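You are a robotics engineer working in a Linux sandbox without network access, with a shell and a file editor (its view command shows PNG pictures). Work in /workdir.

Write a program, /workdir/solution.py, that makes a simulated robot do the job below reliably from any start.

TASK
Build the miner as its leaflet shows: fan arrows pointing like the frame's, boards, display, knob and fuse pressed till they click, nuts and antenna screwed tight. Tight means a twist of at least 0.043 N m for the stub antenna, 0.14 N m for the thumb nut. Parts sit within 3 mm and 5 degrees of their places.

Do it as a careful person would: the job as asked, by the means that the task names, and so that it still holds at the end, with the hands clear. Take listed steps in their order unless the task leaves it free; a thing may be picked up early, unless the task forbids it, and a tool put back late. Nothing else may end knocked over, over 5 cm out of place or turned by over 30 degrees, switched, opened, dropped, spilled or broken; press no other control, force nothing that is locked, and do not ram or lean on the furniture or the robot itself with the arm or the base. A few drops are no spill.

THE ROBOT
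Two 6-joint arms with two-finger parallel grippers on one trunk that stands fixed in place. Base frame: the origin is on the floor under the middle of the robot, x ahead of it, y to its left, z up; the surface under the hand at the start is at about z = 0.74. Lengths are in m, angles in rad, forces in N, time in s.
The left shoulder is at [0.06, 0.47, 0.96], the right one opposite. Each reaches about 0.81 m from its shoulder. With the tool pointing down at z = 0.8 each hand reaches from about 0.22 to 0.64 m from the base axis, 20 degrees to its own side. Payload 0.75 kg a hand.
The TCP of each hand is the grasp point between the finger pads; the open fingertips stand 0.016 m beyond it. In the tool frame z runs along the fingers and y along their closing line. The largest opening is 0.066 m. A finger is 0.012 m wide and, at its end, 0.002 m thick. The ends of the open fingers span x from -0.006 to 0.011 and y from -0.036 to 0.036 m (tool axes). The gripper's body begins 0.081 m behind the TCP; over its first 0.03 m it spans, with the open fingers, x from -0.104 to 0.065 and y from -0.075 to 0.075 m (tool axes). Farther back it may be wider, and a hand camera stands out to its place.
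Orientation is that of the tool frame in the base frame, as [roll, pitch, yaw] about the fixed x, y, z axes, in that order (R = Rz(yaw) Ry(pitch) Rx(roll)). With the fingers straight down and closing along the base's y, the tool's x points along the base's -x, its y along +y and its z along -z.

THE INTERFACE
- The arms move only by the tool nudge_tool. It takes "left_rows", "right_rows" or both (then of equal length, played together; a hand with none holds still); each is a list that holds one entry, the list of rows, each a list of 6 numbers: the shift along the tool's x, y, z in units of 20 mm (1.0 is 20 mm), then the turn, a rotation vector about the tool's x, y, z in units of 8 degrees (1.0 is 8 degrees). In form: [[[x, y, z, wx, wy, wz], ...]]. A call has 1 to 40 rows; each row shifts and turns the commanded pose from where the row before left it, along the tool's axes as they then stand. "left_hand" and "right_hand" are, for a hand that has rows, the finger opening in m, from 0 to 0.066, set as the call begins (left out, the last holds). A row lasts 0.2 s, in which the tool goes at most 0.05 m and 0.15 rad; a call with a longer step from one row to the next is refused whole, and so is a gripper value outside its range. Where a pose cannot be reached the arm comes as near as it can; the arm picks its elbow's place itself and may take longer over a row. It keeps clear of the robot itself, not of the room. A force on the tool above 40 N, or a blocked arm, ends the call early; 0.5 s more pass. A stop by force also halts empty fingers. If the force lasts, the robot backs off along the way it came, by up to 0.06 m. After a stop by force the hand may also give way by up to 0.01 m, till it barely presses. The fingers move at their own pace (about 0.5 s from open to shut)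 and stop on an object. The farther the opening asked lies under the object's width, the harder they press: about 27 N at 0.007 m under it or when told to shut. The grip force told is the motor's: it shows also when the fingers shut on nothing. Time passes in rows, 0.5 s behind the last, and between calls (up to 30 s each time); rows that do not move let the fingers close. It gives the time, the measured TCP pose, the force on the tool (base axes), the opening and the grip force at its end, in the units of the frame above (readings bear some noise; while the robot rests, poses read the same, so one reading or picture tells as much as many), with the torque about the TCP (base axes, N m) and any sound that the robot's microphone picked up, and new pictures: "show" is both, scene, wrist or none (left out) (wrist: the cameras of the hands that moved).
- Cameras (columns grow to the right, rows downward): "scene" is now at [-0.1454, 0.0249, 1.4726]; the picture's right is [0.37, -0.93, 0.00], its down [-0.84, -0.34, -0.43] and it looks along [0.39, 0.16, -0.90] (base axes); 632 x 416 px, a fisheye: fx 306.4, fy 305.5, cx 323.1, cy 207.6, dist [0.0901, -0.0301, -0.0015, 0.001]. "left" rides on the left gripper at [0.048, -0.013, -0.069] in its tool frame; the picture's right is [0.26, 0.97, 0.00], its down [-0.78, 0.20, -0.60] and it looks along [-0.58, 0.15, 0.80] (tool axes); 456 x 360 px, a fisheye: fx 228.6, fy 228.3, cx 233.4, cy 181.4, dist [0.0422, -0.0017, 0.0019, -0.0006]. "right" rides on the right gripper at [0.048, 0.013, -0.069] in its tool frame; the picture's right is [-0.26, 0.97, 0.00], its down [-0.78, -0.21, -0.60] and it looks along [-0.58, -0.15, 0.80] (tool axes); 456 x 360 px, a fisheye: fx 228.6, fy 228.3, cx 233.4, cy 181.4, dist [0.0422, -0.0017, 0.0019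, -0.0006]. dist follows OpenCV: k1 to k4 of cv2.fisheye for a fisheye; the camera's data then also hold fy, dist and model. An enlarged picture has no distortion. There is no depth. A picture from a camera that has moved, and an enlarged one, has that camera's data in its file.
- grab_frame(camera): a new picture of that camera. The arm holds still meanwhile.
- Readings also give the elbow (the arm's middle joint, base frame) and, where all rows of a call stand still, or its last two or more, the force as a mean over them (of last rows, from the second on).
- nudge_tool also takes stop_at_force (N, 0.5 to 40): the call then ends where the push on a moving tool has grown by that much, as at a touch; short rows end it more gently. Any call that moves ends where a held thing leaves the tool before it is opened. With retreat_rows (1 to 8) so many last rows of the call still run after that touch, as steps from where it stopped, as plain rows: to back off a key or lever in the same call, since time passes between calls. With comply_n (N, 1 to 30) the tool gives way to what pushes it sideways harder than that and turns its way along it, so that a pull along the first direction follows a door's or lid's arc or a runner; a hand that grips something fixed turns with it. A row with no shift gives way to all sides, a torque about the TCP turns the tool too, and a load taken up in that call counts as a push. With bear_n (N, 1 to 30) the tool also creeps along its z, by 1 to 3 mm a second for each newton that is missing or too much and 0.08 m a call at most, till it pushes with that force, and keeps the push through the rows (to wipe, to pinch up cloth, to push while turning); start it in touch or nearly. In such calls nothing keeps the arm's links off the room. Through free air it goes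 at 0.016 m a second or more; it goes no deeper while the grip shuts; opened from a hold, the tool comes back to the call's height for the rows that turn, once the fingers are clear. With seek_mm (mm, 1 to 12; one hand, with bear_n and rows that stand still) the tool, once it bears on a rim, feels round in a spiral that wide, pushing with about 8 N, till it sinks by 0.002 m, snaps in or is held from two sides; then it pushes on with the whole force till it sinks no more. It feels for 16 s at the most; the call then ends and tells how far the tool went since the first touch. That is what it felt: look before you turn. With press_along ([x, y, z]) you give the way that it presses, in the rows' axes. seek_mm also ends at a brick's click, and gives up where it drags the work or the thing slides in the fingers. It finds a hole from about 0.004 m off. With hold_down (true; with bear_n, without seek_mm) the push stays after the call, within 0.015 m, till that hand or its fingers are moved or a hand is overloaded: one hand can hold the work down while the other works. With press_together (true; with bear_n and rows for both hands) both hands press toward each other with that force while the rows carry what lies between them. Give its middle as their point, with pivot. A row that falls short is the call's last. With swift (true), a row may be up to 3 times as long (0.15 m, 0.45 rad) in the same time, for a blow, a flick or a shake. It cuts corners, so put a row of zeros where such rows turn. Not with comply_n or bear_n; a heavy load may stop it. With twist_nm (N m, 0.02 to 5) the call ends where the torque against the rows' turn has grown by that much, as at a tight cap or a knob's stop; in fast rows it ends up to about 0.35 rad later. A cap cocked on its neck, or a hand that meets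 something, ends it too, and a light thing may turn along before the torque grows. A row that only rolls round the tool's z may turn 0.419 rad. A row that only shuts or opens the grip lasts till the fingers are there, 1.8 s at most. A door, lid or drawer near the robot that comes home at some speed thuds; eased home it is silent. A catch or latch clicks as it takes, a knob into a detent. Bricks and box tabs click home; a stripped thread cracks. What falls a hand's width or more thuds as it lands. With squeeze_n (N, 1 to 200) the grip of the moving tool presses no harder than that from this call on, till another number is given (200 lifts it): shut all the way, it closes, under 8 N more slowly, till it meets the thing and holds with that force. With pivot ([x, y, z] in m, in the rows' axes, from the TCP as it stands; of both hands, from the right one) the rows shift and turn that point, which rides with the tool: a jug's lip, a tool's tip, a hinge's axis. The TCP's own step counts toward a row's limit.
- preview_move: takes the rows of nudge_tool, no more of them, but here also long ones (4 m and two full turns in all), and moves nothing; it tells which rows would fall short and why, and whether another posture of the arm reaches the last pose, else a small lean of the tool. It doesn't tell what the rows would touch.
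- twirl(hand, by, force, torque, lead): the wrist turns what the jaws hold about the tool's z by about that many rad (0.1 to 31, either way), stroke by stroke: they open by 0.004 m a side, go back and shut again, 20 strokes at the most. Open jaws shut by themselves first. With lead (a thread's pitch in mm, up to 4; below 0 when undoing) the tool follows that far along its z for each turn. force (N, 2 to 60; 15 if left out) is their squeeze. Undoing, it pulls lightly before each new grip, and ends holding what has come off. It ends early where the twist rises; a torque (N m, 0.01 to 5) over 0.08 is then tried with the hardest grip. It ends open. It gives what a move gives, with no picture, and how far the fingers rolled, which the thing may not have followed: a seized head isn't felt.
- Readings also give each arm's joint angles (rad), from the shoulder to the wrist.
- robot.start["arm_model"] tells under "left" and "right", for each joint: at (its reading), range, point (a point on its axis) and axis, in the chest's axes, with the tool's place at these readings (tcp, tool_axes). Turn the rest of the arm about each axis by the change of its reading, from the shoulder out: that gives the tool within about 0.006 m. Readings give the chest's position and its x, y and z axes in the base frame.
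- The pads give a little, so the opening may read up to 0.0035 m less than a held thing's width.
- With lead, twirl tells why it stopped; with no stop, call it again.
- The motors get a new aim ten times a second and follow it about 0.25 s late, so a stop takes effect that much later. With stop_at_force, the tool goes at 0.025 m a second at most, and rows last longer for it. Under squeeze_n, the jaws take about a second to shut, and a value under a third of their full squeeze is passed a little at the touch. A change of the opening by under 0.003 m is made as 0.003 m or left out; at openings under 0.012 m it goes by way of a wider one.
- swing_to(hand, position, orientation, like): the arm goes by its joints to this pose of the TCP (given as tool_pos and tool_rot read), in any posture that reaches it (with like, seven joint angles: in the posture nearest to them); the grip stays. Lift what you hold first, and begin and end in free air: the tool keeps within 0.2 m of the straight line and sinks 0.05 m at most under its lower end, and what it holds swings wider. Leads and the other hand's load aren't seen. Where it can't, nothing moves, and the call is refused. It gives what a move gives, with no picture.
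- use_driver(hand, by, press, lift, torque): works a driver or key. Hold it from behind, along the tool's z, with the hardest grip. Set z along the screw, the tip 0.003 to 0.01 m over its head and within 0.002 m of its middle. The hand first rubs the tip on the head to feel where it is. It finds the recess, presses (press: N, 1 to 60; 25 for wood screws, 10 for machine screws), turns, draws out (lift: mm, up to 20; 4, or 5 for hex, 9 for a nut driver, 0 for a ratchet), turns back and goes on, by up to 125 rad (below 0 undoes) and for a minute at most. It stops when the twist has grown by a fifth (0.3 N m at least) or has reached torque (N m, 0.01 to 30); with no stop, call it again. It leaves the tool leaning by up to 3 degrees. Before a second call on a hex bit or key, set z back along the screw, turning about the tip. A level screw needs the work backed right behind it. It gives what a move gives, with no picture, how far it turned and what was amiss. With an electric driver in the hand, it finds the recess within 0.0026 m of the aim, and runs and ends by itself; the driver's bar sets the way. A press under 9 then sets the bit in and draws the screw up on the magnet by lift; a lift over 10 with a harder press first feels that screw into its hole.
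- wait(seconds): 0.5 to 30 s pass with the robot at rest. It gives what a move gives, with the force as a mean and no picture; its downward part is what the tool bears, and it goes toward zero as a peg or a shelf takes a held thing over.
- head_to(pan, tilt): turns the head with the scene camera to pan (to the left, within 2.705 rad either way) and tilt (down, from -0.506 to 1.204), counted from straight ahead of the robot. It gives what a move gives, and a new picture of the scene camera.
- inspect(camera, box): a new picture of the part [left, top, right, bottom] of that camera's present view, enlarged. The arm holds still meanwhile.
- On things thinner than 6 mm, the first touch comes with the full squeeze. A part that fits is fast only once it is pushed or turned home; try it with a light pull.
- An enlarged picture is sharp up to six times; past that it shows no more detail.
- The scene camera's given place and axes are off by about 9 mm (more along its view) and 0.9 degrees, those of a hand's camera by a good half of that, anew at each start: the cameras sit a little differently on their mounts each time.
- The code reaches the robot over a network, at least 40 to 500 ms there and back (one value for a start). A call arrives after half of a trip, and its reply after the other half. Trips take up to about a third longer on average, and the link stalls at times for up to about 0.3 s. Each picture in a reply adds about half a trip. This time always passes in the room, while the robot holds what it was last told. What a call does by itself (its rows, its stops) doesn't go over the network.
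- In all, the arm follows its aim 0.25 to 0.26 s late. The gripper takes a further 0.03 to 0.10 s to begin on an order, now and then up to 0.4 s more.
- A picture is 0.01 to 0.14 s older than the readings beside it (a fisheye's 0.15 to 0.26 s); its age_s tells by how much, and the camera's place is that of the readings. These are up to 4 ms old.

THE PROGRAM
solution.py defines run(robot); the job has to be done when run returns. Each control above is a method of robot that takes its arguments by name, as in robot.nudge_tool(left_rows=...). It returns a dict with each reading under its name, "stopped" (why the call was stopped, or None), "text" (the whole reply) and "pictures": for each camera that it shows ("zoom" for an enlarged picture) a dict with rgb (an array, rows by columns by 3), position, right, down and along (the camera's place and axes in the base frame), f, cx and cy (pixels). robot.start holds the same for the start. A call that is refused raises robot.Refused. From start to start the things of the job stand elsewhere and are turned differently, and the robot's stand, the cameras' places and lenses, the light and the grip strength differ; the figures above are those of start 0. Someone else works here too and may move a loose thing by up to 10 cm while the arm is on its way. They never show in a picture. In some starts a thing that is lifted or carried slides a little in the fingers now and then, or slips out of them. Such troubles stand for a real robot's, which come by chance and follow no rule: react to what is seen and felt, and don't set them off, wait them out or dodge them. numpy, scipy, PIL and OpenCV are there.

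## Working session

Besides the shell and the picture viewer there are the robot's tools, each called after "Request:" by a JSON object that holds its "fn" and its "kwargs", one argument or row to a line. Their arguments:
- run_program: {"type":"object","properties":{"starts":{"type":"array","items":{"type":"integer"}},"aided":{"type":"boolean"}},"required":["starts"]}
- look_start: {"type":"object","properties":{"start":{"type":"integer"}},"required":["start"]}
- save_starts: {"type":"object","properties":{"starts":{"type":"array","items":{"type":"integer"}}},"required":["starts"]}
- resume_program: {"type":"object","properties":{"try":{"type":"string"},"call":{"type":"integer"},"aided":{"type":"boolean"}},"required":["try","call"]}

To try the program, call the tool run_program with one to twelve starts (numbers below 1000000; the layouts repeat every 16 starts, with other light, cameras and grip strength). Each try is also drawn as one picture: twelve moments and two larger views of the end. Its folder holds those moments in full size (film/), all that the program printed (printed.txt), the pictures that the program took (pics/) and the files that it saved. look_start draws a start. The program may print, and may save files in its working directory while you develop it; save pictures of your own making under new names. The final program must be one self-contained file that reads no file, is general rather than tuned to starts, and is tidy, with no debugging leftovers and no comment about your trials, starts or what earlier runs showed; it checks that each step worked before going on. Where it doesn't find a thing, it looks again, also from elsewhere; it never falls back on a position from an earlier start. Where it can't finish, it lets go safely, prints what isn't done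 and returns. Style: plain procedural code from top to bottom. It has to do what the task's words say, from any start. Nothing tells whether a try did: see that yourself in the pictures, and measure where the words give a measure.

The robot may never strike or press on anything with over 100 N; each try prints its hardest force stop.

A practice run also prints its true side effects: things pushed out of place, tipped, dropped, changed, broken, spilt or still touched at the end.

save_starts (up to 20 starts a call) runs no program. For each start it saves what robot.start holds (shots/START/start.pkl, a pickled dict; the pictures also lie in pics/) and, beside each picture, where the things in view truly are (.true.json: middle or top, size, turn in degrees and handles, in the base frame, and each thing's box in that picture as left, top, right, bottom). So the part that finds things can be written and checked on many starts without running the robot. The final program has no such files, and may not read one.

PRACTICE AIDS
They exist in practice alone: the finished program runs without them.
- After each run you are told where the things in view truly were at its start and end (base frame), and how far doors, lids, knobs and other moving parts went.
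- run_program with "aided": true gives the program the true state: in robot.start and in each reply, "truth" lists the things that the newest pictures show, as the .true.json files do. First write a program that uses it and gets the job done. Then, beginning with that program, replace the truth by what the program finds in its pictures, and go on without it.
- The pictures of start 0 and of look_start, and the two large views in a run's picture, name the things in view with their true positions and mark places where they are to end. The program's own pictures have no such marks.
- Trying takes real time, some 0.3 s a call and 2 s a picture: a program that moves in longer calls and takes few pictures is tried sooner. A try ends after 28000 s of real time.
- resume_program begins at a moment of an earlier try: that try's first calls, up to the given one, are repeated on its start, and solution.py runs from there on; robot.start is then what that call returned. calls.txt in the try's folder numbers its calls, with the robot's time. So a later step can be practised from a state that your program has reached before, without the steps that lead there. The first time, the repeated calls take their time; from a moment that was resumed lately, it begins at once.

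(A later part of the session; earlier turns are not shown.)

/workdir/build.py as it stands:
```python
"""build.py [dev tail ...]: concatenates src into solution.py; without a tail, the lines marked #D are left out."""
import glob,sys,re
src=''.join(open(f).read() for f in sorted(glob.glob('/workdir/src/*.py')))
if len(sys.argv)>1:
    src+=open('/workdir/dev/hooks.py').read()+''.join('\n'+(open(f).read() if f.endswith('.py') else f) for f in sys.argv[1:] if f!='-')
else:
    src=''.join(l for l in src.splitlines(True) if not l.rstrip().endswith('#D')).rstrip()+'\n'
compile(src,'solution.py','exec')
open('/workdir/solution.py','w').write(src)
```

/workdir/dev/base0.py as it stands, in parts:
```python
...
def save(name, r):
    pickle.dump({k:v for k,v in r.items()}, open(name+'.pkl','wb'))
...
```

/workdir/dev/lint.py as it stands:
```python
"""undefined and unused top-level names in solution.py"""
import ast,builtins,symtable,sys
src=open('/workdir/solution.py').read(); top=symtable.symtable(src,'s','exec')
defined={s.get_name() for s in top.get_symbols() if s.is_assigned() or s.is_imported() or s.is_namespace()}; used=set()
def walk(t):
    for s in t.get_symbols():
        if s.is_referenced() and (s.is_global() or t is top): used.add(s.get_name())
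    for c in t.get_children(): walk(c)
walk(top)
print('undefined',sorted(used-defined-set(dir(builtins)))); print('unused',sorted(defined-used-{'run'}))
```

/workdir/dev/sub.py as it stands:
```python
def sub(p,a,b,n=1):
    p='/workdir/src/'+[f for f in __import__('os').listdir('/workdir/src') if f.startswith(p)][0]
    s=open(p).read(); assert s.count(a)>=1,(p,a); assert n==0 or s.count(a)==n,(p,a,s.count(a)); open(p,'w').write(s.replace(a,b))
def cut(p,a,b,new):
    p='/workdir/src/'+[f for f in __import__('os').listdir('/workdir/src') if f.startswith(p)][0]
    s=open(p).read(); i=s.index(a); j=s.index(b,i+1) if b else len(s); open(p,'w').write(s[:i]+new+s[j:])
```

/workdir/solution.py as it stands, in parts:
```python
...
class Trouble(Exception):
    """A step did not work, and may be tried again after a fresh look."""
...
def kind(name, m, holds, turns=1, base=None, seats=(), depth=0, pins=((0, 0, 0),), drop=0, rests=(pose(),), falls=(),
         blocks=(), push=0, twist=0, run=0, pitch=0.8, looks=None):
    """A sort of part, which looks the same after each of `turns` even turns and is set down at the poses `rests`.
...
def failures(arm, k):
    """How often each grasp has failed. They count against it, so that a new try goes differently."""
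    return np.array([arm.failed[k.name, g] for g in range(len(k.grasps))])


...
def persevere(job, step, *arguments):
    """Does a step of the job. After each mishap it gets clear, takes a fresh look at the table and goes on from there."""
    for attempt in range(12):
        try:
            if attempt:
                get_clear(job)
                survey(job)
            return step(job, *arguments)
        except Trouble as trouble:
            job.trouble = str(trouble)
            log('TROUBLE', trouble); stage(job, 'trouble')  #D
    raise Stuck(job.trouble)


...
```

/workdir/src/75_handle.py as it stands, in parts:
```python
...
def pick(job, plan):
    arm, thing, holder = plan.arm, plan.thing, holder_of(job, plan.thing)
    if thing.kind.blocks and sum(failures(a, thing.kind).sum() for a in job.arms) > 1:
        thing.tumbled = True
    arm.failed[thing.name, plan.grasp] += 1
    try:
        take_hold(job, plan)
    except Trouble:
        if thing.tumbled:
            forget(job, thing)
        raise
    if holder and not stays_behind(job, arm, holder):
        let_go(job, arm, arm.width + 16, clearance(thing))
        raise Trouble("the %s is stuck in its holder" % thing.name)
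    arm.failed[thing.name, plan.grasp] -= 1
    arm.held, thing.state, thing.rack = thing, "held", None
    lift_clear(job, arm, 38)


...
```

```bash
cd /workdir; awk '/^\[16[5-9][0-9]\]|^\[17[0-4][0-9]\]/' runs/109_start172/log.txt | cut -c1-260 | head -90
```

```text
[1651]     turned 20.0 0.12 11.5 [ 0.6 -1.8  1.6]
[1652]     turned 20.5 0.16 11.5 [0.8 0.9 3.1]
[1654]     turned 20.9 0.24 11.5 [2.1 1.  4.2]
[1657]     locate 0 [-0.96 -1.48  0.39  0.04  0.04  0.  ] r:0.65/390/w1.0
[1657]     nut off home [-1.47  0.05  0.39]
[1658]     arrive 0 -0.1 0.0
[1662]     turned 21.4 0.16 11.5 [ 0.  -2.2  0.5]
[1664]     turned 21.8 0.09 11.299999999999999 [ 0.  -1.1  0.7]
[1665]     turned 22.3 0.15 11.5 [ 0.3 -1.9  1.9]
[1671]     locate 0 [-1.82 -0.2   0.71  0.12 -0.34  0.16] s:0.84/116/w1.0 r:0.74/321/w1.0
[1671]     locate 1 [-1.78 -0.08  1.11  0.08  0.05  0.09] s:0.73/593/w1.0 r:0.55/577/w1.0
[1671]   FITTED antenna [ 0.19 -0.06  0.44 -0.17 -0.21  0.07] 0.84
[1671] checkpoint 1124_antenna call 1124
[1683]   group board rack [-1.15  1.5   0.04 -0.01  0.03  0.37] 0.7139932743887126
[1683]   group panel rack [-3.2   0.12  0.25 -0.02  0.23  0.03] 0.6792880576348197
[1684]   group frame [ 0.22 -0.1   0.41  0.03  0.06  0.03] 0.7734346474567799
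[1684]   survey lacking [] scenery 4 strange 0 blind 45
[1688] PLAN fit_part fuse right {'grasp': np.int64(30)} cost 7.7 [ 0.39 -0.32] []
[1692]     locate 0 [ 0.58  1.25 -0.31  1.15  0.1  -4.03] r:0.74/218/w1.0
[1692]     locate 0 [ 0.    0.01 -0.02  0.06  0.   -0.13] r:0.74/218/w1.0
[1693]     arrive 0 -1.2 2.3
[1694]     arrive 1 -0.2 0.2
[1694]     descend 0 -0.4 1.1 0
[1695]   gripped fuse 18.1 of 19.1 28.9 [-0.38  1.01  0.17 -0.11 -0.27  0.09]
[1699]     locate 0 [-0.08  2.6   6.23 -0.79 -0.11 -1.64] s:0.56/600/w0.7 r:0.30/600/w0.3
[1699]     locate 0 [ 0.59  3.46  0.47  0.04  0.21 -1.42] s:0.62/600/w1.0 r:0.60/600/w1.0
[1700]   holder stays/rises [np.float64(0.0), np.float64(0.6165736645482454)]
[1703] TROUBLE the fuse is stuck in its holder
[1704] checkpoint 1149_trouble call 1149
[1715]   group board rack [-1.16  1.51  0.03  0.01  0.03  0.39] 0.7114725300569618
[1715]   group panel rack [-3.19  0.1   0.26 -0.04  0.21  0.02] 0.6776081517418405
[1715]   group frame [ 0.23 -0.14  0.46  0.01  0.05  0.06] 0.7749890401089434
[1716]   survey lacking [] scenery 4 strange 0 blind 45
[1718] PLAN fit_part fuse right {'grasp': np.int64(30)} cost 11.2 [ 0.39 -0.32] []
[1723]     locate 0 [-0.49  1.25  0.53 -0.21  0.2   0.48] r:0.79/222/w1.0
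[1723]     locate 0 [0.   0.02 0.05 0.01 0.02 0.01] r:0.79/223/w1.0
[1724]     arrive 0 -1.2 2.0
[1725]     arrive 1 0.3 0.2
[1725]     descend 0 0.1 0.7 0
[1726]   gripped fuse 18.1 of 19.1 29.0 [ 0.12  0.57  0.08 -0.01  0.07  0.36]
[1729]     locate 0 [-0.17  3.34  6.19 -0.93 -0.32 -1.13] s:0.57/600/w0.7 r:0.31/600/w0.4
[1730]     locate 0 [ 0.91  3.81  0.54  0.06 -0.26 -0.64] s:0.63/600/w1.0 r:0.58/600/w1.0
[1730]   holder stays/rises [np.float64(0.0), np.float64(0.6279064311428882)]
[1733] TROUBLE the fuse is stuck in its holder
[1733] checkpoint 1174_trouble call 1174
[1745]   group board rack [-1.16  1.5   0.04  0.02  0.03  0.38] 0.7146358973449366
[1745]   group panel rack [-3.2   0.12  0.25 -0.02  0.23  0.05] 0.6784944400781492
[1746]   group frame [ 0.34 -0.14  0.3   0.04  0.01  0.02] 0.782095959449078
[1746]   survey lacking [] scenery 4 strange 0 blind 45
[1749] PLAN fit_part fuse right {'grasp': np.int64(30)} cost 14.7 [ 0.39 -0.32] []
```

```bash
cd /workdir; grep -n "holder" src/*.py | cut -c1-210; ls dev/t_jam*; grep -E "PLAN" runs/109_start172/log.txt | cut -c1-130 | head -40
```

```text
src/66_find.py:195:    looks_of("holder", HOLDER, "orange", 70, 0.3, (0, 0, 4), 25, enough=0.6),
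src/72_choose.py:98:def holder_of(job, thing):
src/72_choose.py:99:    """The holder in which a fuse stands, if any. A fuse that sits tight there is taken by its ends, from the side."""
src/72_choose.py:101:    return next((t for t in loose(job, "holder") if upright and distances(thing.T[:3, 3], [(t.model, t.T)]) < 3 * MM), None)
src/72_choose.py:115:    if holder_of(job, thing):
src/75_handle.py:108:def stays_behind(job, arm, holder):
src/75_handle.py:109:    """Lifts the hand a little and looks whether the holder stays on the table. If that is not seen, the hand goes back down."""
src/75_handle.py:112:    shots = [shoot(job, eye, apply(holder.T, holder.model.outline), 30) for eye in (job.head, arm.eye)]
src/75_handle.py:114:        item = sought(holder.model, raised(holder.T, height), spread((4, 4, 1.5), (2, 2, 4)), 14)
src/75_handle.py:117:    log('  holder stays/rises', scores)  #D
src/75_handle.py:125:    arm, thing, holder = plan.arm, plan.thing, holder_of(job, plan.thing)
src/75_handle.py:135:    if holder and not stays_behind(job, arm, holder):
src/75_handle.py:137:        raise Trouble("the %s is stuck in its holder" % thing.name)
dev/t_jam.py
dev/t_jam2.py
dev/t_jam3.py
dev/t_jam4.py
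dev/t_jam5.py
dev/t_jam6.py
dev/t_jam7.py
dev/t_jam8.py
[ 243] PLAN set_down deck right {'grasp': np.int64(1)} cost 2.1 [ 0.48 -0.04] [array([ 0.28, -0.18,  0.74])]
[ 264] PLAN set_down frame left {'grasp': np.int64(5)} cost 1.8 [0.53 0.16] [array([ 0.3 , -0.02,  0.74])]
[ 340] PLAN fit_part fan left {'grasp': np.int64(0)} cost 0.0 [0.37 0.49] []
[ 372] PLAN fit_part fan left {'grasp': np.int64(13)} cost 0.4 [0.47 0.41] []
[ 404] PLAN fit_part fan guard left {'grasp': np.int64(0)} cost 0.0 [0.49 0.29] []
[ 429] PLAN fit_part fan guard left {'grasp': np.int64(2)} cost 0.5 [0.51 0.29] []
[ 463] PLAN fit_part hash board left {'grasp': np.int64(0)} cost 0.0 [0.27 0.14] []
[ 495] PLAN fit_part hash board left {'grasp': np.int64(0)} cost 0.0 [0.3  0.13] []
[ 537] PLAN fit_part hash board left {'grasp': np.int64(0)} cost 0.1 [0.34 0.13] []
[ 583] PLAN fit_part bus bar right {'grasp': np.int64(0)} cost 0.3 [ 0.45 -0.25] []
[ 607] PLAN fit_part bus bar right {'grasp': np.int64(1)} cost 0.6 [ 0.46 -0.3 ] []
[ 637] PLAN fit_part bus bar left {'grasp': np.int64(6)} cost 4.0 [0.55 0.02] []
[ 673] PLAN fit_part side panel left {'grasp': np.int64(0)} cost 0.0 [0.54 0.29] []
[ 704] PLAN fit_part side panel left {'grasp': np.int64(2)} cost 1.2 [0.56 0.29] []
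[ 739] PLAN fit_part deck right {'grasp': np.int64(0)} cost 0.0 [ 0.28 -0.18] []
[ 778] PLAN fit_part thumb nut left {'grasp': np.int64(0)} cost 0.0 [0.42 0.09] []
[ 988] PLAN fit_part thumb nut right {'grasp': np.int64(0)} cost 0.6 [ 0.45 -0.35] []
[1292] PLAN fit_part control board right {'grasp': np.int64(1)} cost 0.4 [ 0.56 -0.17] []
[1350] PLAN fit_part display right {'grasp': np.int64(1)} cost 0.5 [ 0.58 -0.34] []
[1410] PLAN fit_part knob right {'grasp': np.int64(0)} cost 0.0 [ 0.56 -0.44] []
[1488] PLAN set_down antenna right {'grasp': np.int64(4)} cost 6.6 [ 0.65 -0.24] [array([ 0.58, -0.33,  0.74])]
[1515] PLAN set_down antenna right {'grasp': np.int64(3)} cost 6.7 [ 0.65 -0.24] [array([ 0.58, -0.33,  0.74])]
[1537] PLAN fit_part antenna right {'grasp': np.int64(0)} cost 0.1 [ 0.58 -0.33] []
[1688] PLAN fit_part fuse right {'grasp': np.int64(30)} cost 7.7 [ 0.39 -0.32] []
[1718] PLAN fit_part fuse right {'grasp': np.int64(30)} cost 11.2 [ 0.39 -0.32] []
[1749] PLAN fit_part fuse right {'grasp': np.int64(30)} cost 14.7 [ 0.39 -0.32] []
[1782] PLAN fit_part fuse right {'grasp': np.int64(30)} cost 18.2 [ 0.39 -0.32] []
[1814] PLAN fit_part fuse right {'grasp': np.int64(0)} cost 20.0 [ 0.39 -0.32] []
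[1845] PLAN fit_part fuse right {'grasp': np.int64(5)} cost 20.0 [ 0.39 -0.32] []
[1875] PLAN fit_part fuse right {'grasp': np.int64(1)} cost 20.4 [ 0.39 -0.32] []
[1912] PLAN fit_part fuse right {'grasp': np.int64(2)} cost 20.3 [ 0.39 -0.32] []
[1944] PLAN fit_part fuse right {'grasp': np.int64(7)} cost 20.5 [ 0.39 -0.31] []
[1973] PLAN fit_part fuse right {'grasp': np.int64(6)} cost 0.7 [ 0.39 -0.31] []
[2034] PLAN fit_part fuse right {'grasp': np.int64(6)} cost 3.2 [ 0.39 -0.31] []
[2323] PLAN fit_part fuse right {'grasp': np.int64(6)} cost 12.2 [ 0.39 -0.31] []
```

```bash
cd /workdir; for d in runs/091_start140 runs/097_start156 runs/096_start156; do [ -d $d ] && { echo == $d; grep -E "PLAN.*(fuse|display|antenna|knob)|holder|gripped fuse" $d/log.txt | cut -c1-150 | head -16; }; done; ls runs | grep -E "start(12|28|44|60|76|92|108|124|140|156|172)$"; cat dev/t_jam5.py 2>/dev/null | head -60
```

```text
== runs/091_start140
[  41]    seen holder [ 358.86 -347.02  740.26] 124 0 [0.81 0.7  0.94 1.   0.97]
[  41]    seen holder [ 535.07 -218.08  740.14] 180 0 [0.5  0.33 0.76 0.96 0.83]
[ 151]    seen holder [ 363.32 -340.23  740.09] 124 0 [0.83 0.72 0.95 1.   0.97]
[ 151]    seen holder [ 540.82 -210.57  740.  ] -180 0 [0.48 0.3  0.78 0.96 0.84]
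[1171] PLAN fit_part display right {'grasp': np.int64(1)} cost 0.5 [ 0.58 -0.34] []
[1215] PLAN fit_part knob right {'grasp': np.int64(0)} cost 0.0 [ 0.56 -0.44] []
[1260] PLAN set_down antenna right {'grasp': np.int64(4)} cost 6.7 [ 0.66 -0.24] [array([ 0.58, -0.33,  0.74])]
[1273] PLAN set_down antenna right {'grasp': np.int64(3)} cost 6.6 [ 0.65 -0.24] [array([ 0.58, -0.33,  0.74])]
[1285] PLAN fit_part antenna right {'grasp': np.int64(0)} cost 0.1 [ 0.58 -0.33] []
[1454] PLAN fit_part fuse right {'grasp': np.int64(30)} cost 7.7 [ 0.39 -0.32] []
[1459]   gripped fuse 18.1 of 19.1 29.6 [ 0.2   0.77 -0.57  0.14  0.11 -0.15]
[1462]   holder stays/rises [np.float64(0.6690221905140799), np.float64(0.0)]
== runs/097_start156
[  27]    seen holder [ 347.51 -357.45  740.71] 124 1 [0.76 0.61 0.96 1.   0.96]
[  27]    seen holder [ 529.99 -226.85  740.09] 179 0 [0.59 0.4  0.94 0.81 0.84]
[ 128]    seen holder [ 354.71 -342.61  740.21] 124 0 [0.82 0.71 0.96 1.   0.97]
[ 128]    seen holder [ 533.19 -213.16  740.08] 180 0 [0.54 0.34 0.93 0.81 0.83]
[1141] PLAN fit_part display right {'grasp': np.int64(1)} cost 0.5 [ 0.57 -0.35] []
[1190] PLAN fit_part knob right {'grasp': np.int64(0)} cost 0.0 [ 0.56 -0.44] []
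[1241] PLAN set_down antenna right {'grasp': np.int64(4)} cost 6.5 [ 0.65 -0.25] [array([ 0.58, -0.33,  0.74])]
[1259] PLAN fit_part antenna right {'grasp': np.int64(0)} cost 0.0 [ 0.58 -0.33] []
[1425] PLAN fit_part fuse right {'grasp': np.int64(30)} cost 7.7 [ 0.38 -0.32] []
[1430]   gripped fuse 18.0 of 19.1 33.5 [ 0.02  0.46 -0.45 -0.33 -0.2  -0.1 ]
[1432]   holder stays/rises [np.float64(0.0), np.float64(0.6215008217748195)]
[1434] TROUBLE the fuse is stuck in its holder
[1443] PLAN fit_part fuse right {'grasp': np.int64(30)} cost 11.1 [ 0.39 -0.32] []
[1448]   gripped fuse 18.0 of 19.1 33.3 [-0.43  0.83 -0.64  0.28 -0.2  -0.13]
[1450]   holder stays/rises [np.float64(0.0), np.float64(0.6221224590663793)]
[1452] TROUBLE the fuse is stuck in its holder
007_start12
063_start28
064_start44
068_start60
073_start124
074_start124
075_start124
076_start124
077_start124
078_start124
079_start124
080_start124
081_start124
082_start124
083_start124
084_start124
085_start124
086_start124
087_start124
088_start124
089_start124
090_start12
090_start28
090_start44
090_start60
091_start140
097_start156
098_start156
099_start156
099_start28
099_start44
100_start12
100_start28
100_start44
100_start60
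101_start12
101_start44
101_start60
102_start12
102_start44
102_start60
109_start172

def run(robot):
    n = int(open('/workdir/dev/count').read()); open('/workdir/dev/count', 'w').write(str(n + 1))
    job = restore(robot, '075_start124/cp_0078*'); job.threads = {}
    fuse, holder = loose(job, 'fuse')[0], loose(job, 'holder')[0]
    arm = job.arms[1]; k = fuse.kind
    def look(tag):
        part = sought(HOLDER, holder.T, spread((4, 4, 15), (15, 6, 4)), 25)
        shots = [shoot(job, eye, apply(holder.T, HOLDER.outline), 25) for eye in (job.head, arm.eye)]
        for slack in (25, 6):
            part.slack = slack; locate(job, arm, [s for s in shots if s], [part])
        g = mmdeg(gap(pose(), inv(holder.T) @ part.T))
        log('GO', tag, 'holder', g, round(part.score, 2), arm.force, arm.opening)
        return g[2] > 5, part.T
    def tryout(tag):
        T = tool(arm); T = true_tool(arm, arm.goal)
        line(job, arm, raised(T, 18), pace=6)
        stuck, H = look(tag)
        if stuck: line(job, arm, T, pace=3)
        return stuck
    take_hold(job, Record(thing=fuse, arm=arm, grasp=0, start=starts(fuse)[0]))
    T = true_tool(arm, arm.goal); c = (T @ FINGERTIPS)[:3, 3]
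    if not tryout('plain'): return
    for force, turn in ((10, -14), (10, 14), (22, -14), (22, 14)):
        for t in (0, turn / 2, turn, turn / 2, 0):
            bear(job, arm, posture(arm, pose(c, rz(t * DEG)) @ pose(-c) @ T), -force * UP)
            log('   twist', t, arm.twist, arm.force, arm.opening, round((heading(tool(arm)) - heading(T)) / DEG, 1))
        bear(job, arm, arm.goal, 0 * UP)
        if not tryout((force, turn)): return
    line(job, arm, raised(T, -1), pace=3)
    let_go(job, arm, 25, 30)
    for s, g in ((1, 30), (0, 20), (1, 28), (0, 30)):
        survey(job); fuse, holder = loose(job, 'fuse')[0], loose(job, 'holder')[0]
        if np.isinf(pick_costs(job, arm, fuse)[s, g]): log('GO cannot', s, g); continue
        take_hold(job, Record(thing=fuse, arm=arm, grasp=g, start=starts(fuse)[s]))
        if not tryout((s, g)): return
        let_go(job, arm, 35, 30)
run = guarded(run)
```

```bash
cd /workdir; grep -n "class Stuck" -A3 src/*.py; grep -n "def failures" -A4 src/*.py
python3 - <<'E'
exec(open('dev/sub.py').read())
sub('75','''    if thing.kind.blocks and sum(failures(a, thing.kind).sum() for a in job.arms) > 1:
''','''    misses = sum(failures(a, thing.kind).sum() for a in job.arms)
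    if thing.kind.blocks and misses > 1:
''')
sub('75','''        raise Trouble("the %s is stuck in its holder" % thing.name)''','''        raise (Trouble if misses < 5 else Stuck)("the %s is stuck in its holder" % thing.name)''')
E
sed -n 124,142p src/75_handle.py; python3 build.py; python3 dev/lint.py; awk 'length>130' solution.py | wc -l; wc solution.py; grep -n "#D\|log(\|open(\|pickle\|truth" solution.py | head; cp -r src /tmp/src_110; cp solution.py /tmp/solution_110.py
```

```text
src/10_math.py:30:class Stuck(Exception):
src/10_math.py-31-    """The job cannot go on."""
src/10_math.py-32-
src/10_math.py-33-
src/72_choose.py:93:def failures(arm, k):
src/72_choose.py-94-    """How often each grasp has failed. They count against it, so that a new try goes differently."""
src/72_choose.py-95-    return np.array([arm.failed[k.name, g] for g in range(len(k.grasps))])
src/72_choose.py-96-
src/72_choose.py-97-
def pick(job, plan):
    arm, thing, holder = plan.arm, plan.thing, holder_of(job, plan.thing)
    misses = sum(failures(a, thing.kind).sum() for a in job.arms)
    if thing.kind.blocks and misses > 1:
        thing.tumbled = True
    arm.failed[thing.name, plan.grasp] += 1
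    try:
        take_hold(job, plan)
    except Trouble:
        if thing.tumbled:
            forget(job, thing)
        raise
    if holder and not stays_behind(job, arm, holder):
        let_go(job, arm, arm.width + 16, clearance(thing))
        raise (Trouble if misses < 5 else Stuck)("the %s is stuck in its holder" % thing.name)
    arm.failed[thing.name, plan.grasp] -= 1
    arm.held, thing.state, thing.rack = thing, "held", None
    lift_clear(job, arm, 38)

undefined []
unused []
0
  3201  21647 158300 solution.py
1319:    light = np.log(np.asarray(rgb, np.float32) + 4)
1530:    light = np.log((seen.mean(-1) + 4) / (np.mean(expected, -1) + 4)) + 0.15
1598:        code, score = np.where(owner == 0, np.c_[1.5 * np.log(colour.sum(1)), 6 * chroma(colour)].round() @ (1e4, 100, 1), 0), 0
```

Request:
{"fn": "run_program", "kwargs": {
  "starts": [174,175,176,177,178,179]
}}

```text
start 174: the program ran to its end; ended at 1920 s after 1137 calls; force stops 0; side effects: none; picture: runs/110_start174/film.png
truly, at the start (base frame, m): miner frame middle [0.415, -0.1, 0.786], turned -90.0 degrees; case fan middle [0.396, 0.284, 0.77], turned 166.0 degrees; case fan middle [0.53, 0.304, 0.77], turned -47.0 degrees; fan guard middle [0.456, 0.129, 0.78], turned -82.0 degrees; fan guard middle [0.483, 0.132, 0.78], turned -82.0 degrees; copper bus bar middle [0.284, -0.057, 0.744], turned 91.0 degrees; copper bus bar middle [0.537, -0.106, 0.744], turned -17.0 degrees; side panel middle [0.511, 0.136, 0.784], turned -82.0 degrees; side panel middle [0.539, 0.14, 0.784], turned -82.0 degrees; top deck middle [0.424, -0.573, 0.754], turned -5.0 degrees; hash board middle [0.258, 0.107, 0.78], turned -61.0 degrees; hash board middle [0.29, 0.125, 0.78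], turned -61.0 degrees; hash board middle [0.321, 0.142, 0.78], turned -61.0 degrees; thumb nut middle [0.349, -0.244, 0.746], turned -41.0 degrees; thumb nut middle [0.418, -0.374, 0.746], turned 48.0 degrees; control board middle [0.594, -0.377, 0.748], turned 123.0 degrees
truly, at the end (base frame, m): miner frame middle [0.303, -0.028, 0.786], turned 0.0 degrees; case fan middle [0.236, -0.028, 0.784], turned 1.0 degrees; case fan middle [0.369, -0.027, 0.784], turned 1.0 degrees; fan guard middle [0.222, -0.028, 0.789], turned 90.0 degrees; fan guard middle [0.383, -0.027, 0.789], turned -89.0 degrees; copper bus bar middle [0.332, -0.027, 0.819], turned 1.0 degrees; side panel middle [0.303, 0.012, 0.785], turned 0.0 degrees; side panel middle [0.303, -0.067, 0.785], turned 0.0 degrees; top deck middle [0.303, -0.028, 0.838], turned 1.0 degrees; hash board middle [0.303, -0.031, 0.786], turned 1.0 degrees; hash board middle [0.302, -0.009, 0.786], turned 0.0 degrees; hash board middle [0.303, -0.053, 0.786], turned 1.0 degrees; thumb nut middle [0.372, 0.011, 0.833], turned -73.0 degrees; thumb nut middle [0.233, -0.066, 0.833], turned -23.0 degrees; control board middle [0.297, -0.044, 0.842], turned 1.0 degrees; display module middle [0.287, -0.044, 0.842], turned 0.0 degrees
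The miner is built.

start 175: the program ran to its end; ended at 2355 s after 1094 calls; force stops 0; side effects: none; picture: runs/110_start175/film.png
truly, at the start (base frame, m): miner frame middle [0.332, -0.088, 0.786], turned -114.0 degrees; case fan middle [0.513, 0.281, 0.77], turned -132.0 degrees; case fan middle [0.301, 0.298, 0.77], turned -121.0 degrees; fan guard middle [0.45, 0.119, 0.78], turned -71.0 degrees; fan guard middle [0.476, 0.128, 0.78], turned -71.0 degrees; copper bus bar middle [0.615, -0.401, 0.744], turned -139.0 degrees; copper bus bar middle [0.447, -0.451, 0.744], turned 161.0 degrees; side panel middle [0.502, 0.137, 0.784], turned -71.0 degrees; side panel middle [0.529, 0.146, 0.784], turned -71.0 degrees; top deck middle [0.489, -0.261, 0.766], turned -88.0 degrees; hash board middle [0.288, 0.133, 0.78], turned -66.0 degrees; hash board middle [0.321, 0.148, 0.78], turned -66.0 degrees; hash board middle [0.354, 0.162, 0.78], turned -66.0 degrees; thumb nut middle [0.476, -0.119, 0.746], turned 174.0 degrees; thumb nut middle [0.413, -0.56, 0.746], turned 54.0 degrees; control board middle [0.473, -0.563, 0.748], turned 81.0 degrees
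truly, at the end (base frame, m): miner frame middle [0.292, -0.033, 0.786], turned 0.0 degrees; case fan middle [0.225, -0.034, 0.784], turned 0.0 degrees; case fan middle [0.358, -0.034, 0.784], turned 0.0 degrees; fan guard middle [0.211, -0.034, 0.789], turned 90.0 degrees; fan guard middle [0.372, -0.034, 0.789], turned -90.0 degrees; copper bus bar middle [0.262, -0.033, 0.819], turned 179.0 degrees; side panel middle [0.292, 0.006, 0.785], turned 0.0 degrees; side panel middle [0.291, -0.073, 0.785], turned 0.0 degrees; top deck middle [0.292, -0.033, 0.838], turned 0.0 degrees; hash board middle [0.292, -0.037, 0.786], turned 0.0 degrees; hash board middle [0.292, -0.015, 0.786], turned 0.0 degrees; hash board middle [0.292, -0.059, 0.786], turned 0.0 degrees; thumb nut middle [0.362, 0.004, 0.833], turned 150.0 degrees; thumb nut middle [0.222, -0.071, 0.833], turned 19.0 degrees; control board middle [0.286, -0.049, 0.842], turned 0.0 degrees; display module middle [0.276, -0.049, 0.842], turned 0.0 degrees
The miner is built.

start 176: the program ran to its end; ended at 2099 s after 1169 calls; force stops 0; side effects: none; picture: runs/110_start176/film.png
truly, at the start (base frame, m): miner frame middle [0.415, 0.1, 0.786], turned -90.0 degrees; case fan middle [0.554, 0.406, 0.77], turned -65.0 degrees; case fan middle [0.279, 0.442, 0.77], turned -6.0 degrees; fan guard middle [0.402, 0.287, 0.78], turned -96.0 degrees; fan guard middle [0.43, 0.285, 0.78], turned -96.0 degrees; copper bus bar middle [0.508, -0.003, 0.744], turned 111.0 degrees; copper bus bar middle [0.516, 0.052, 0.744], turned -116.0 degrees; side panel middle [0.457, 0.282, 0.784], turned -96.0 degrees; side panel middle [0.485, 0.279, 0.784], turned -96.0 degrees; top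 deck middle [0.47, -0.131, 0.766], turned -95.0 degrees; hash board middle [0.212, 0.251, 0.78], turned -103.0 degrees; hash board middle [0.248, 0.243, 0.78], turned -103.0 degrees; hash board middle [0.283, 0.235, 0.78], turned -103.0 degrees; thumb nut middle [0.458, -0.374, 0.746], turned -81.0 degrees; thumb nut middle [0.565, -0.134, 0.746], turned 134.0 degrees; control board middle [0.36, -0.132, 0.748], turned 22.0 degrees
truly, at the end (base frame, m): miner frame middle [0.273, 0.046, 0.786], turned 90.0 degrees; case fan middle [0.273, 0.113, 0.784], turned 90.0 degrees; case fan middle [0.273, -0.02, 0.784], turned 90.0 degrees; fan guard middle [0.273, 0.127, 0.789], turned 180.0 degrees; fan guard middle [0.272, -0.034, 0.789], turned 0.0 degrees; copper bus bar middle [0.273, 0.016, 0.819], turned 90.0 degrees; copper bus bar middle [0.273, 0.075, 0.819], turned 89.0 degrees; side panel middle [0.233, 0.046, 0.785], turned 90.0 degrees; side panel middle [0.313, 0.046, 0.785], turned 90.0 degrees; top deck middle [0.273, 0.045, 0.838], turned 90.0 degrees; hash board middle [0.254, 0.046, 0.786], turned 90.0 degrees; hash board middle [0.298, 0.046, 0.786], turned 90.0 degrees; hash board middle [0.276, 0.046, 0.786], turned 90.0 degrees; thumb nut middle [0.235, 0.116, 0.833], turned -69.0 degrees; control board middle [0.289, 0.039, 0.842], turned 90.0 degrees; display module middle [0.289, 0.029, 0.843], turned 90.0 degrees
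The miner is built.

start 177: the program ran to its end; ended at 2181 s after 1423 calls; force stops 0; side effects: none; picture: runs/110_start177/film.png
truly, at the start (base frame, m): miner frame middle [0.464, -0.045, 0.786], turned -47.0 degrees; case fan middle [0.278, 0.193, 0.77], turned 158.0 degrees; case fan middle [0.326, 0.386, 0.77], turned 111.0 degrees; fan guard middle [0.443, 0.18, 0.78], turned -101.0 degrees; fan guard middle [0.471, 0.175, 0.78], turned -101.0 degrees; copper bus bar middle [0.456, -0.37, 0.744], turned 20.0 degrees; copper bus bar middle [0.29, -0.539, 0.744], turned 178.0 degrees; side panel middle [0.498, 0.17, 0.784], turned -101.0 degrees; side panel middle [0.526, 0.165, 0.784], turned -101.0 degrees; top deck middle [0.274, -0.244, 0.76], turned -59.0 degrees; hash board middle [0.239, 0.076, 0.78], turned -117.0 degrees; hash board middle [0.271, 0.06, 0.78], turned -117.0 degrees; hash board middle [0.303, 0.044, 0.78], turned -117.0 degrees; thumb nut middle [0.527, -0.167, 0.746], turned 77.0 degrees; thumb nut middle [0.462, -0.469, 0.746], turned -149.0 degrees; control board middle [0.601, -0.346, 0.748], turned -150.0 degrees
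truly, at the end (base frame, m): miner frame middle [0.332, -0.077, 0.786], turned -122.0 degrees; case fan middle [0.368, -0.021, 0.784], turned -122.0 degrees; case fan middle [0.297, -0.133, 0.784], turned -122.0 degrees; fan guard middle [0.376, -0.009, 0.789], turned 148.0 degrees; fan guard middle [0.289, -0.145, 0.789], turned -32.0 degrees; copper bus bar middle [0.316, -0.102, 0.819], turned -122.0 degrees; side panel middle [0.299, -0.056, 0.785], turned -122.0 degrees; side panel middle [0.365, -0.098, 0.785], turned -122.0 degrees; top deck middle [0.332, -0.077, 0.838], turned -122.0 degrees; hash board middle [0.348, -0.087, 0.786], turned -122.0 degrees; hash board middle [0.311, -0.063, 0.786], turned -122.0 degrees; hash board middle [0.329, -0.075, 0.786], turned -122.0 degrees; thumb nut middle [0.327, -0.157, 0.833], turned 33.0 degrees; thumb nut middle [0.338, 0.002, 0.833], turned 170.0 degrees; control board middle [0.322, -0.063, 0.842], turned -122.0 degrees; display module middle [0.327, -0.055, 0.843], turned -122.0 degrees
The miner is built.

start 178: the program ran to its end; ended at 2185 s after 1108 calls; force stops 0; side effects: none; picture: runs/110_start178/film.png
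truly, at the start (base frame, m): miner frame middle [0.406, -0.043, 0.786], turned -93.0 degrees; case fan middle [0.476, 0.355, 0.77], turned -148.0 degrees; case fan middle [0.592, 0.243, 0.77], turned 85.0 degrees; fan guard middle [0.377, 0.18, 0.78], turned -77.0 degrees; fan guard middle [0.404, 0.187, 0.78], turned -77.0 degrees; copper bus bar middle [0.293, -0.101, 0.744], turned 2.0 degrees; copper bus bar middle [0.305, -0.517, 0.744], turned -58.0 degrees; side panel middle [0.432, 0.193, 0.784], turned -77.0 degrees; side panel middle [0.459, 0.199, 0.784], turned -77.0 degrees; top deck middle [0.536, -0.345, 0.761], turned 19.0 degrees; hash board middle [0.223, 0.143, 0.78], turned -77.0 degrees; hash board middle [0.258, 0.151, 0.78], turned -77.0 degrees; hash board middle [0.293, 0.159, 0.78], turned -77.0 degrees; thumb nut middle [0.387, -0.235, 0.746], turned 87.0 degrees; thumb nut middle [0.494, 0.003, 0.746], turned -164.0 degrees; control board middle [0.362, -0.254, 0.757], turned -178.0 degrees
truly, at the end (base frame, m): miner frame middle [0.291, 0.018, 0.786], turned 17.0 degrees; case fan middle [0.355, 0.038, 0.784], turned 17.0 degrees; case fan middle [0.228, -0.001, 0.784], turned 18.0 degrees; fan guard middle [0.368, 0.042, 0.789], turned 107.0 degrees; fan guard middle [0.214, -0.007, 0.789], turned 108.0 degrees; copper bus bar middle [0.262, 0.009, 0.819], turned -163.0 degrees; side panel middle [0.279, 0.056, 0.785], turned 17.0 degrees; side panel middle [0.303, -0.02, 0.785], turned 17.0 degrees; top deck middle [0.292, 0.018, 0.838], turned 17.0 degrees; hash board middle [0.292, 0.014, 0.786], turned 17.0 degrees; hash board middle [0.286, 0.035, 0.786], turned 17.0 degrees; hash board middle [0.299, -0.007, 0.786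], turned 17.0 degrees; thumb nut middle [0.236, -0.039, 0.833], turned 84.0 degrees; thumb nut middle [0.347, 0.075, 0.833], turned 97.0 degrees; control board middle [0.291, 0.001, 0.842], turned 17.0 degrees; display module middle [0.281, -0.002, 0.842], turned 17.0 degrees
The miner is built.

start 179: the program ran to its end; ended at 2530 s after 1254 calls; force stops 0; side effects: none; picture: runs/110_start179/film.png
truly, at the start (base frame, m): miner frame middle [0.426, 0.095, 0.786], turned 28.0 degrees; case fan middle [0.433, 0.546, 0.77], turned -71.0 degrees; case fan middle [0.563, 0.434, 0.77], turned -16.0 degrees; fan guard middle [0.434, 0.285, 0.78], turned -79.0 degrees; fan guard middle [0.462, 0.29, 0.78], turned -79.0 degrees; copper bus bar middle [0.567, -0.178, 0.744], turned -53.0 degrees; side panel middle [0.489, 0.295, 0.784], turned -79.0 degrees; side panel middle [0.517, 0.301, 0.784], turned -79.0 degrees; top deck middle [0.372, -0.371, 0.763], turned -168.0 degrees; hash board middle [0.202, 0.307, 0.78], turned -96.0 degrees; hash board middle [0.238, 0.303, 0.78], turned -96.0 degrees; hash board middle [0.274, 0.3, 0.78], turned -96.0 degrees; thumb nut middle [0.492, -0.023, 0.746], turned -169.0 degrees; control board middle [0.437, -0.131, 0.75], turned -67.0 degrees; display module middle [0.63, -0.198, 0.744], turned 19.0 degrees; speed knob middle [0.34, -0.043, 0.747], turned -88.0 degrees
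truly, at the end (base frame, m): miner frame middle [0.312, 0.043, 0.786], turned 15.0 degrees; case fan middle [0.376, 0.061, 0.784], turned 15.0 degrees; case fan middle [0.247, 0.026, 0.784], turned 15.0 degrees; fan guard middle [0.389, 0.065, 0.789], turned 105.0 degrees; fan guard middle [0.233, 0.022, 0.789], turned 105.0 degrees; copper bus bar middle [0.282, 0.035, 0.819], turned 15.0 degrees; side panel middle [0.301, 0.082, 0.785], turned 15.0 degrees; side panel middle [0.322, 0.005, 0.785], turned 15.0 degrees; top deck middle [0.312, 0.043, 0.838], turned 15.0 degrees; hash board middle [0.318, 0.019, 0.786], turned 15.0 degrees; hash board middle [0.307, 0.061, 0.786], turned 15.0 degrees; hash board middle [0.313, 0.04, 0.786], turned 15.0 degrees; thumb nut middle [0.369, 0.098, 0.833], turned -23.0 degrees; thumb nut middle [0.254, -0.012, 0.833], turned -8.0 degrees; control board middle [0.311, 0.026, 0.842], turned 15.0 degrees; display module middle [0.301, 0.023, 0.842], turned 15.0 degrees
The miner is built.
```

```bash
cd /workdir; ls runs/110_start174 runs/110_start174/film | head -40; for d in runs/110_start*; do echo "$d snaps $(grep -c -i snap $d/calls.txt) slips $(grep -c 'left the' $d/calls.txt) thud $(grep -c -i thud $d/calls.txt) crack $(grep -c -i crack $d/calls.txt)"; done; grep -h -i "left the\|thud\|crack" runs/110_start*/calls.txt | cut -c1-260 | head; tail -3 runs/110_start174/calls.txt | cut -c1-400
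```

```text
runs/110_start174:
calls.txt
film
film.png
pics
printed.txt
solution.py

runs/110_start174/film:
00_0s.png
01_61s.png
02_119s.png
03_191s.png
04_303s.png
05_443s.png
06_678s.png
07_937s.png
08_1232s.png
09_1439s.png
10_1691s.png
11_1920s.png
runs/110_start174 snaps 0 slips 0 thud 0 crack 0
runs/110_start175 snaps 0 slips 0 thud 0 crack 0
runs/110_start176 snaps 0 slips 0 thud 0 crack 0
runs/110_start177 snaps 0 slips 0 thud 0 crack 0
runs/110_start178 snaps 0 slips 0 thud 0 crack 0
runs/110_start179 snaps 0 slips 0 thud 0 crack 0
1135 1907.5 s inspect
1136 1914.4 s nudge_tool
1137 1920.5 s nudge_tool
```

View /workdir/runs/110_start179/film.png

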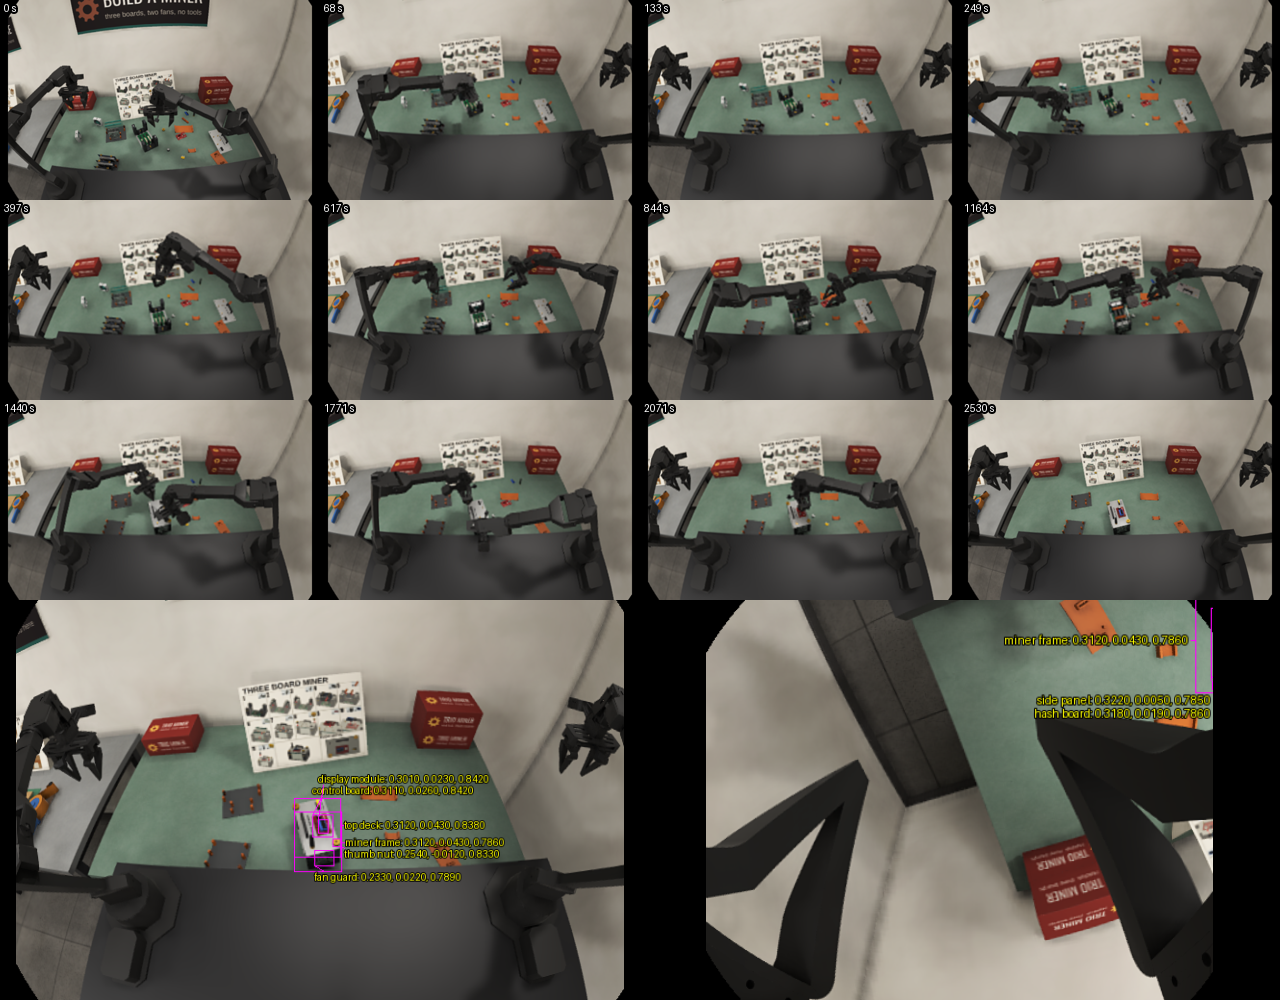

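```bash
cd /workdir; ls runs/110_start174/pics | wc -l; ls runs/110_start174/pics | tail -6; grep -n "left the\|slipped" solution.py | cut -c1-170
cat > dev/lastzoom.py <<'E'
import sys, glob
from PIL import Image, ImageDraw
dirs = sorted(glob.glob('/workdir/runs/%s_*' % sys.argv[1]))
W, H = 400, 330
sheet = Image.new('RGB', (W * 4, H * ((len(dirs) + 1) // 2)))
for i, d in enumerate(dirs):
    pics = sorted(glob.glob(d + '/pics/*zoom*.png'), key=lambda p: int(p.split('/')[-1].split('_')[0]))[-2:]
    for j, p in enumerate(pics):
        im = Image.open(p).convert('RGB'); im.thumbnail((W, H))
        ImageDraw.Draw(im).text((4, 4), d.split('_')[-1] + ' ' + p.split('/')[-1], fill='yellow')
        sheet.paste(im, (W * (2 * (i % 2) + j), H * (i // 2)))
sheet.save('/tmp/lastzoom.png')
E
python3 dev/lastzoom.py 110
```

```text
582
978_zoom.json
978_zoom.png
979_zoom.json
979_zoom.png
983_zoom.json
983_zoom.png
851:        told = "left the" in stop and "(" + other(job, arm).name not in stop
856:            raise Trouble("the %s has slipped from the %s hand" % (thing.name, arm.name))
857:    if (stop and "left the" not in stop) or norm((tool(mover) - true_tool(mover, mover.goal))[:3, 3]) > 30 * MM:
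2783:    If it enters but keeps stopping short, it is left there to be taken in another grasp."""
2927:    """Turns the part on in a few short steps. Tells whether it has resisted, till the pads slipped round it or nearly so."""
```

View /tmp/lastzoom.png

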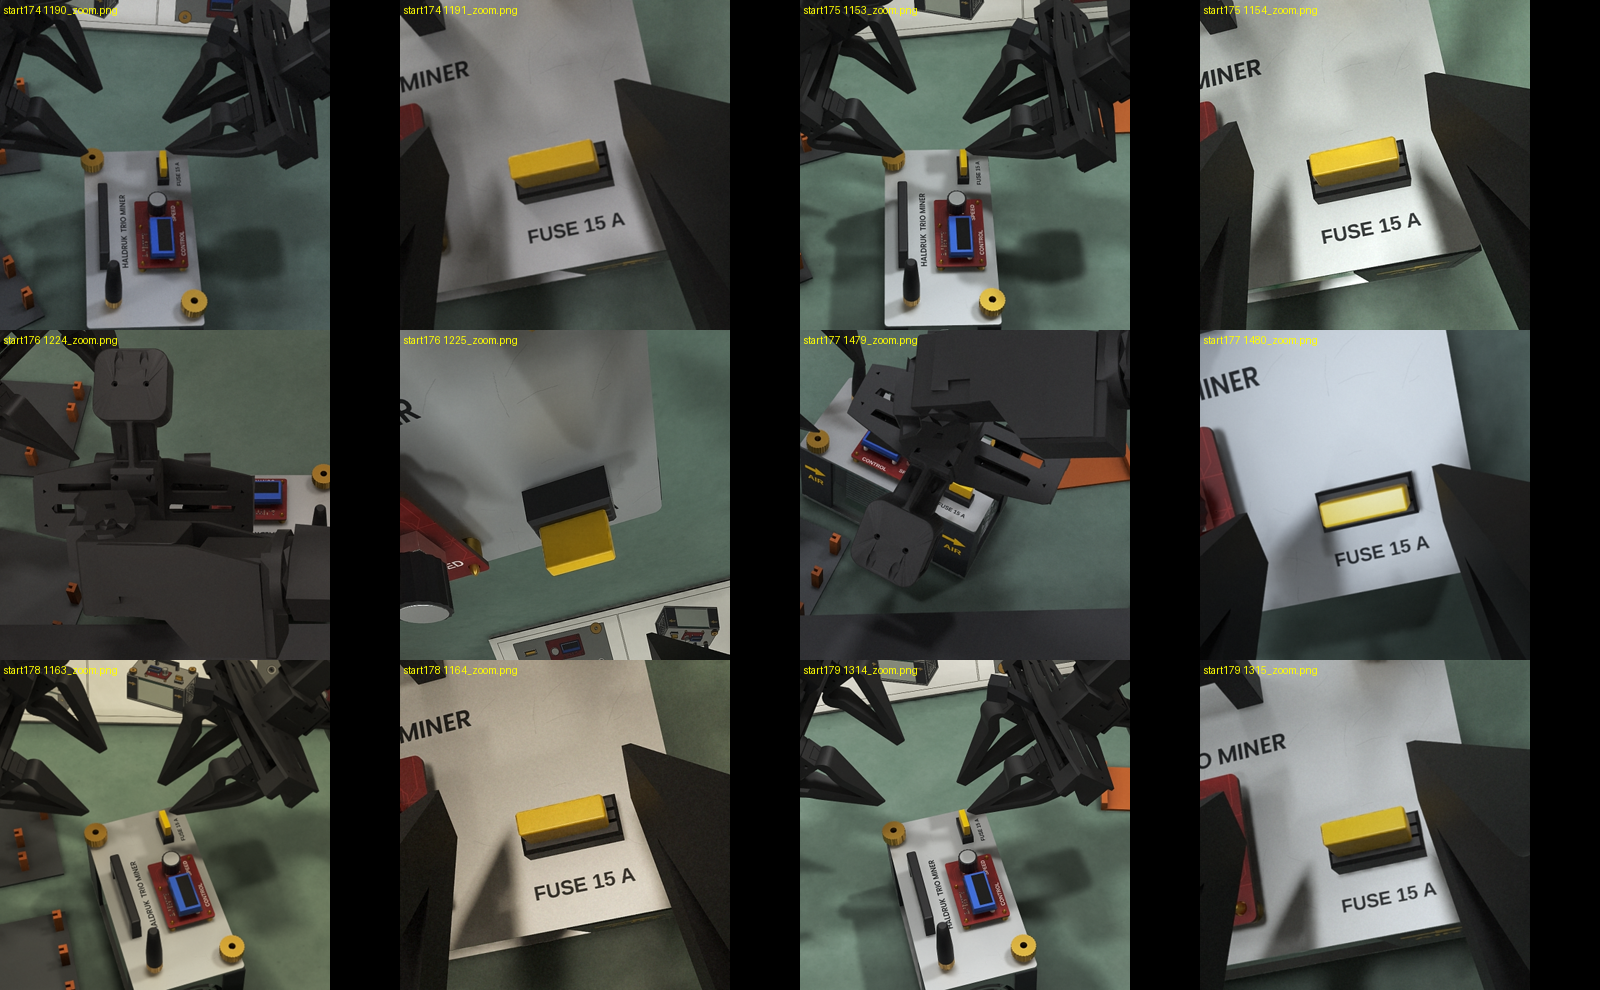

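```bash
cd /workdir; python3 - <<'E'
exec(open('dev/sub.py').read())
sub('80','''            job.trouble = str(trouble)
''','''            job.trouble = str(trouble)
            print("Mishap:", trouble)
''')
E
python3 build.py; python3 dev/lint.py; diff solution.py /tmp/solution_110.py; cp -r src /tmp/src_111; cp solution.py /tmp/solution_111.py
```

```text
undefined []
unused []
3175d3174
<             print("Mishap:", trouble)
```

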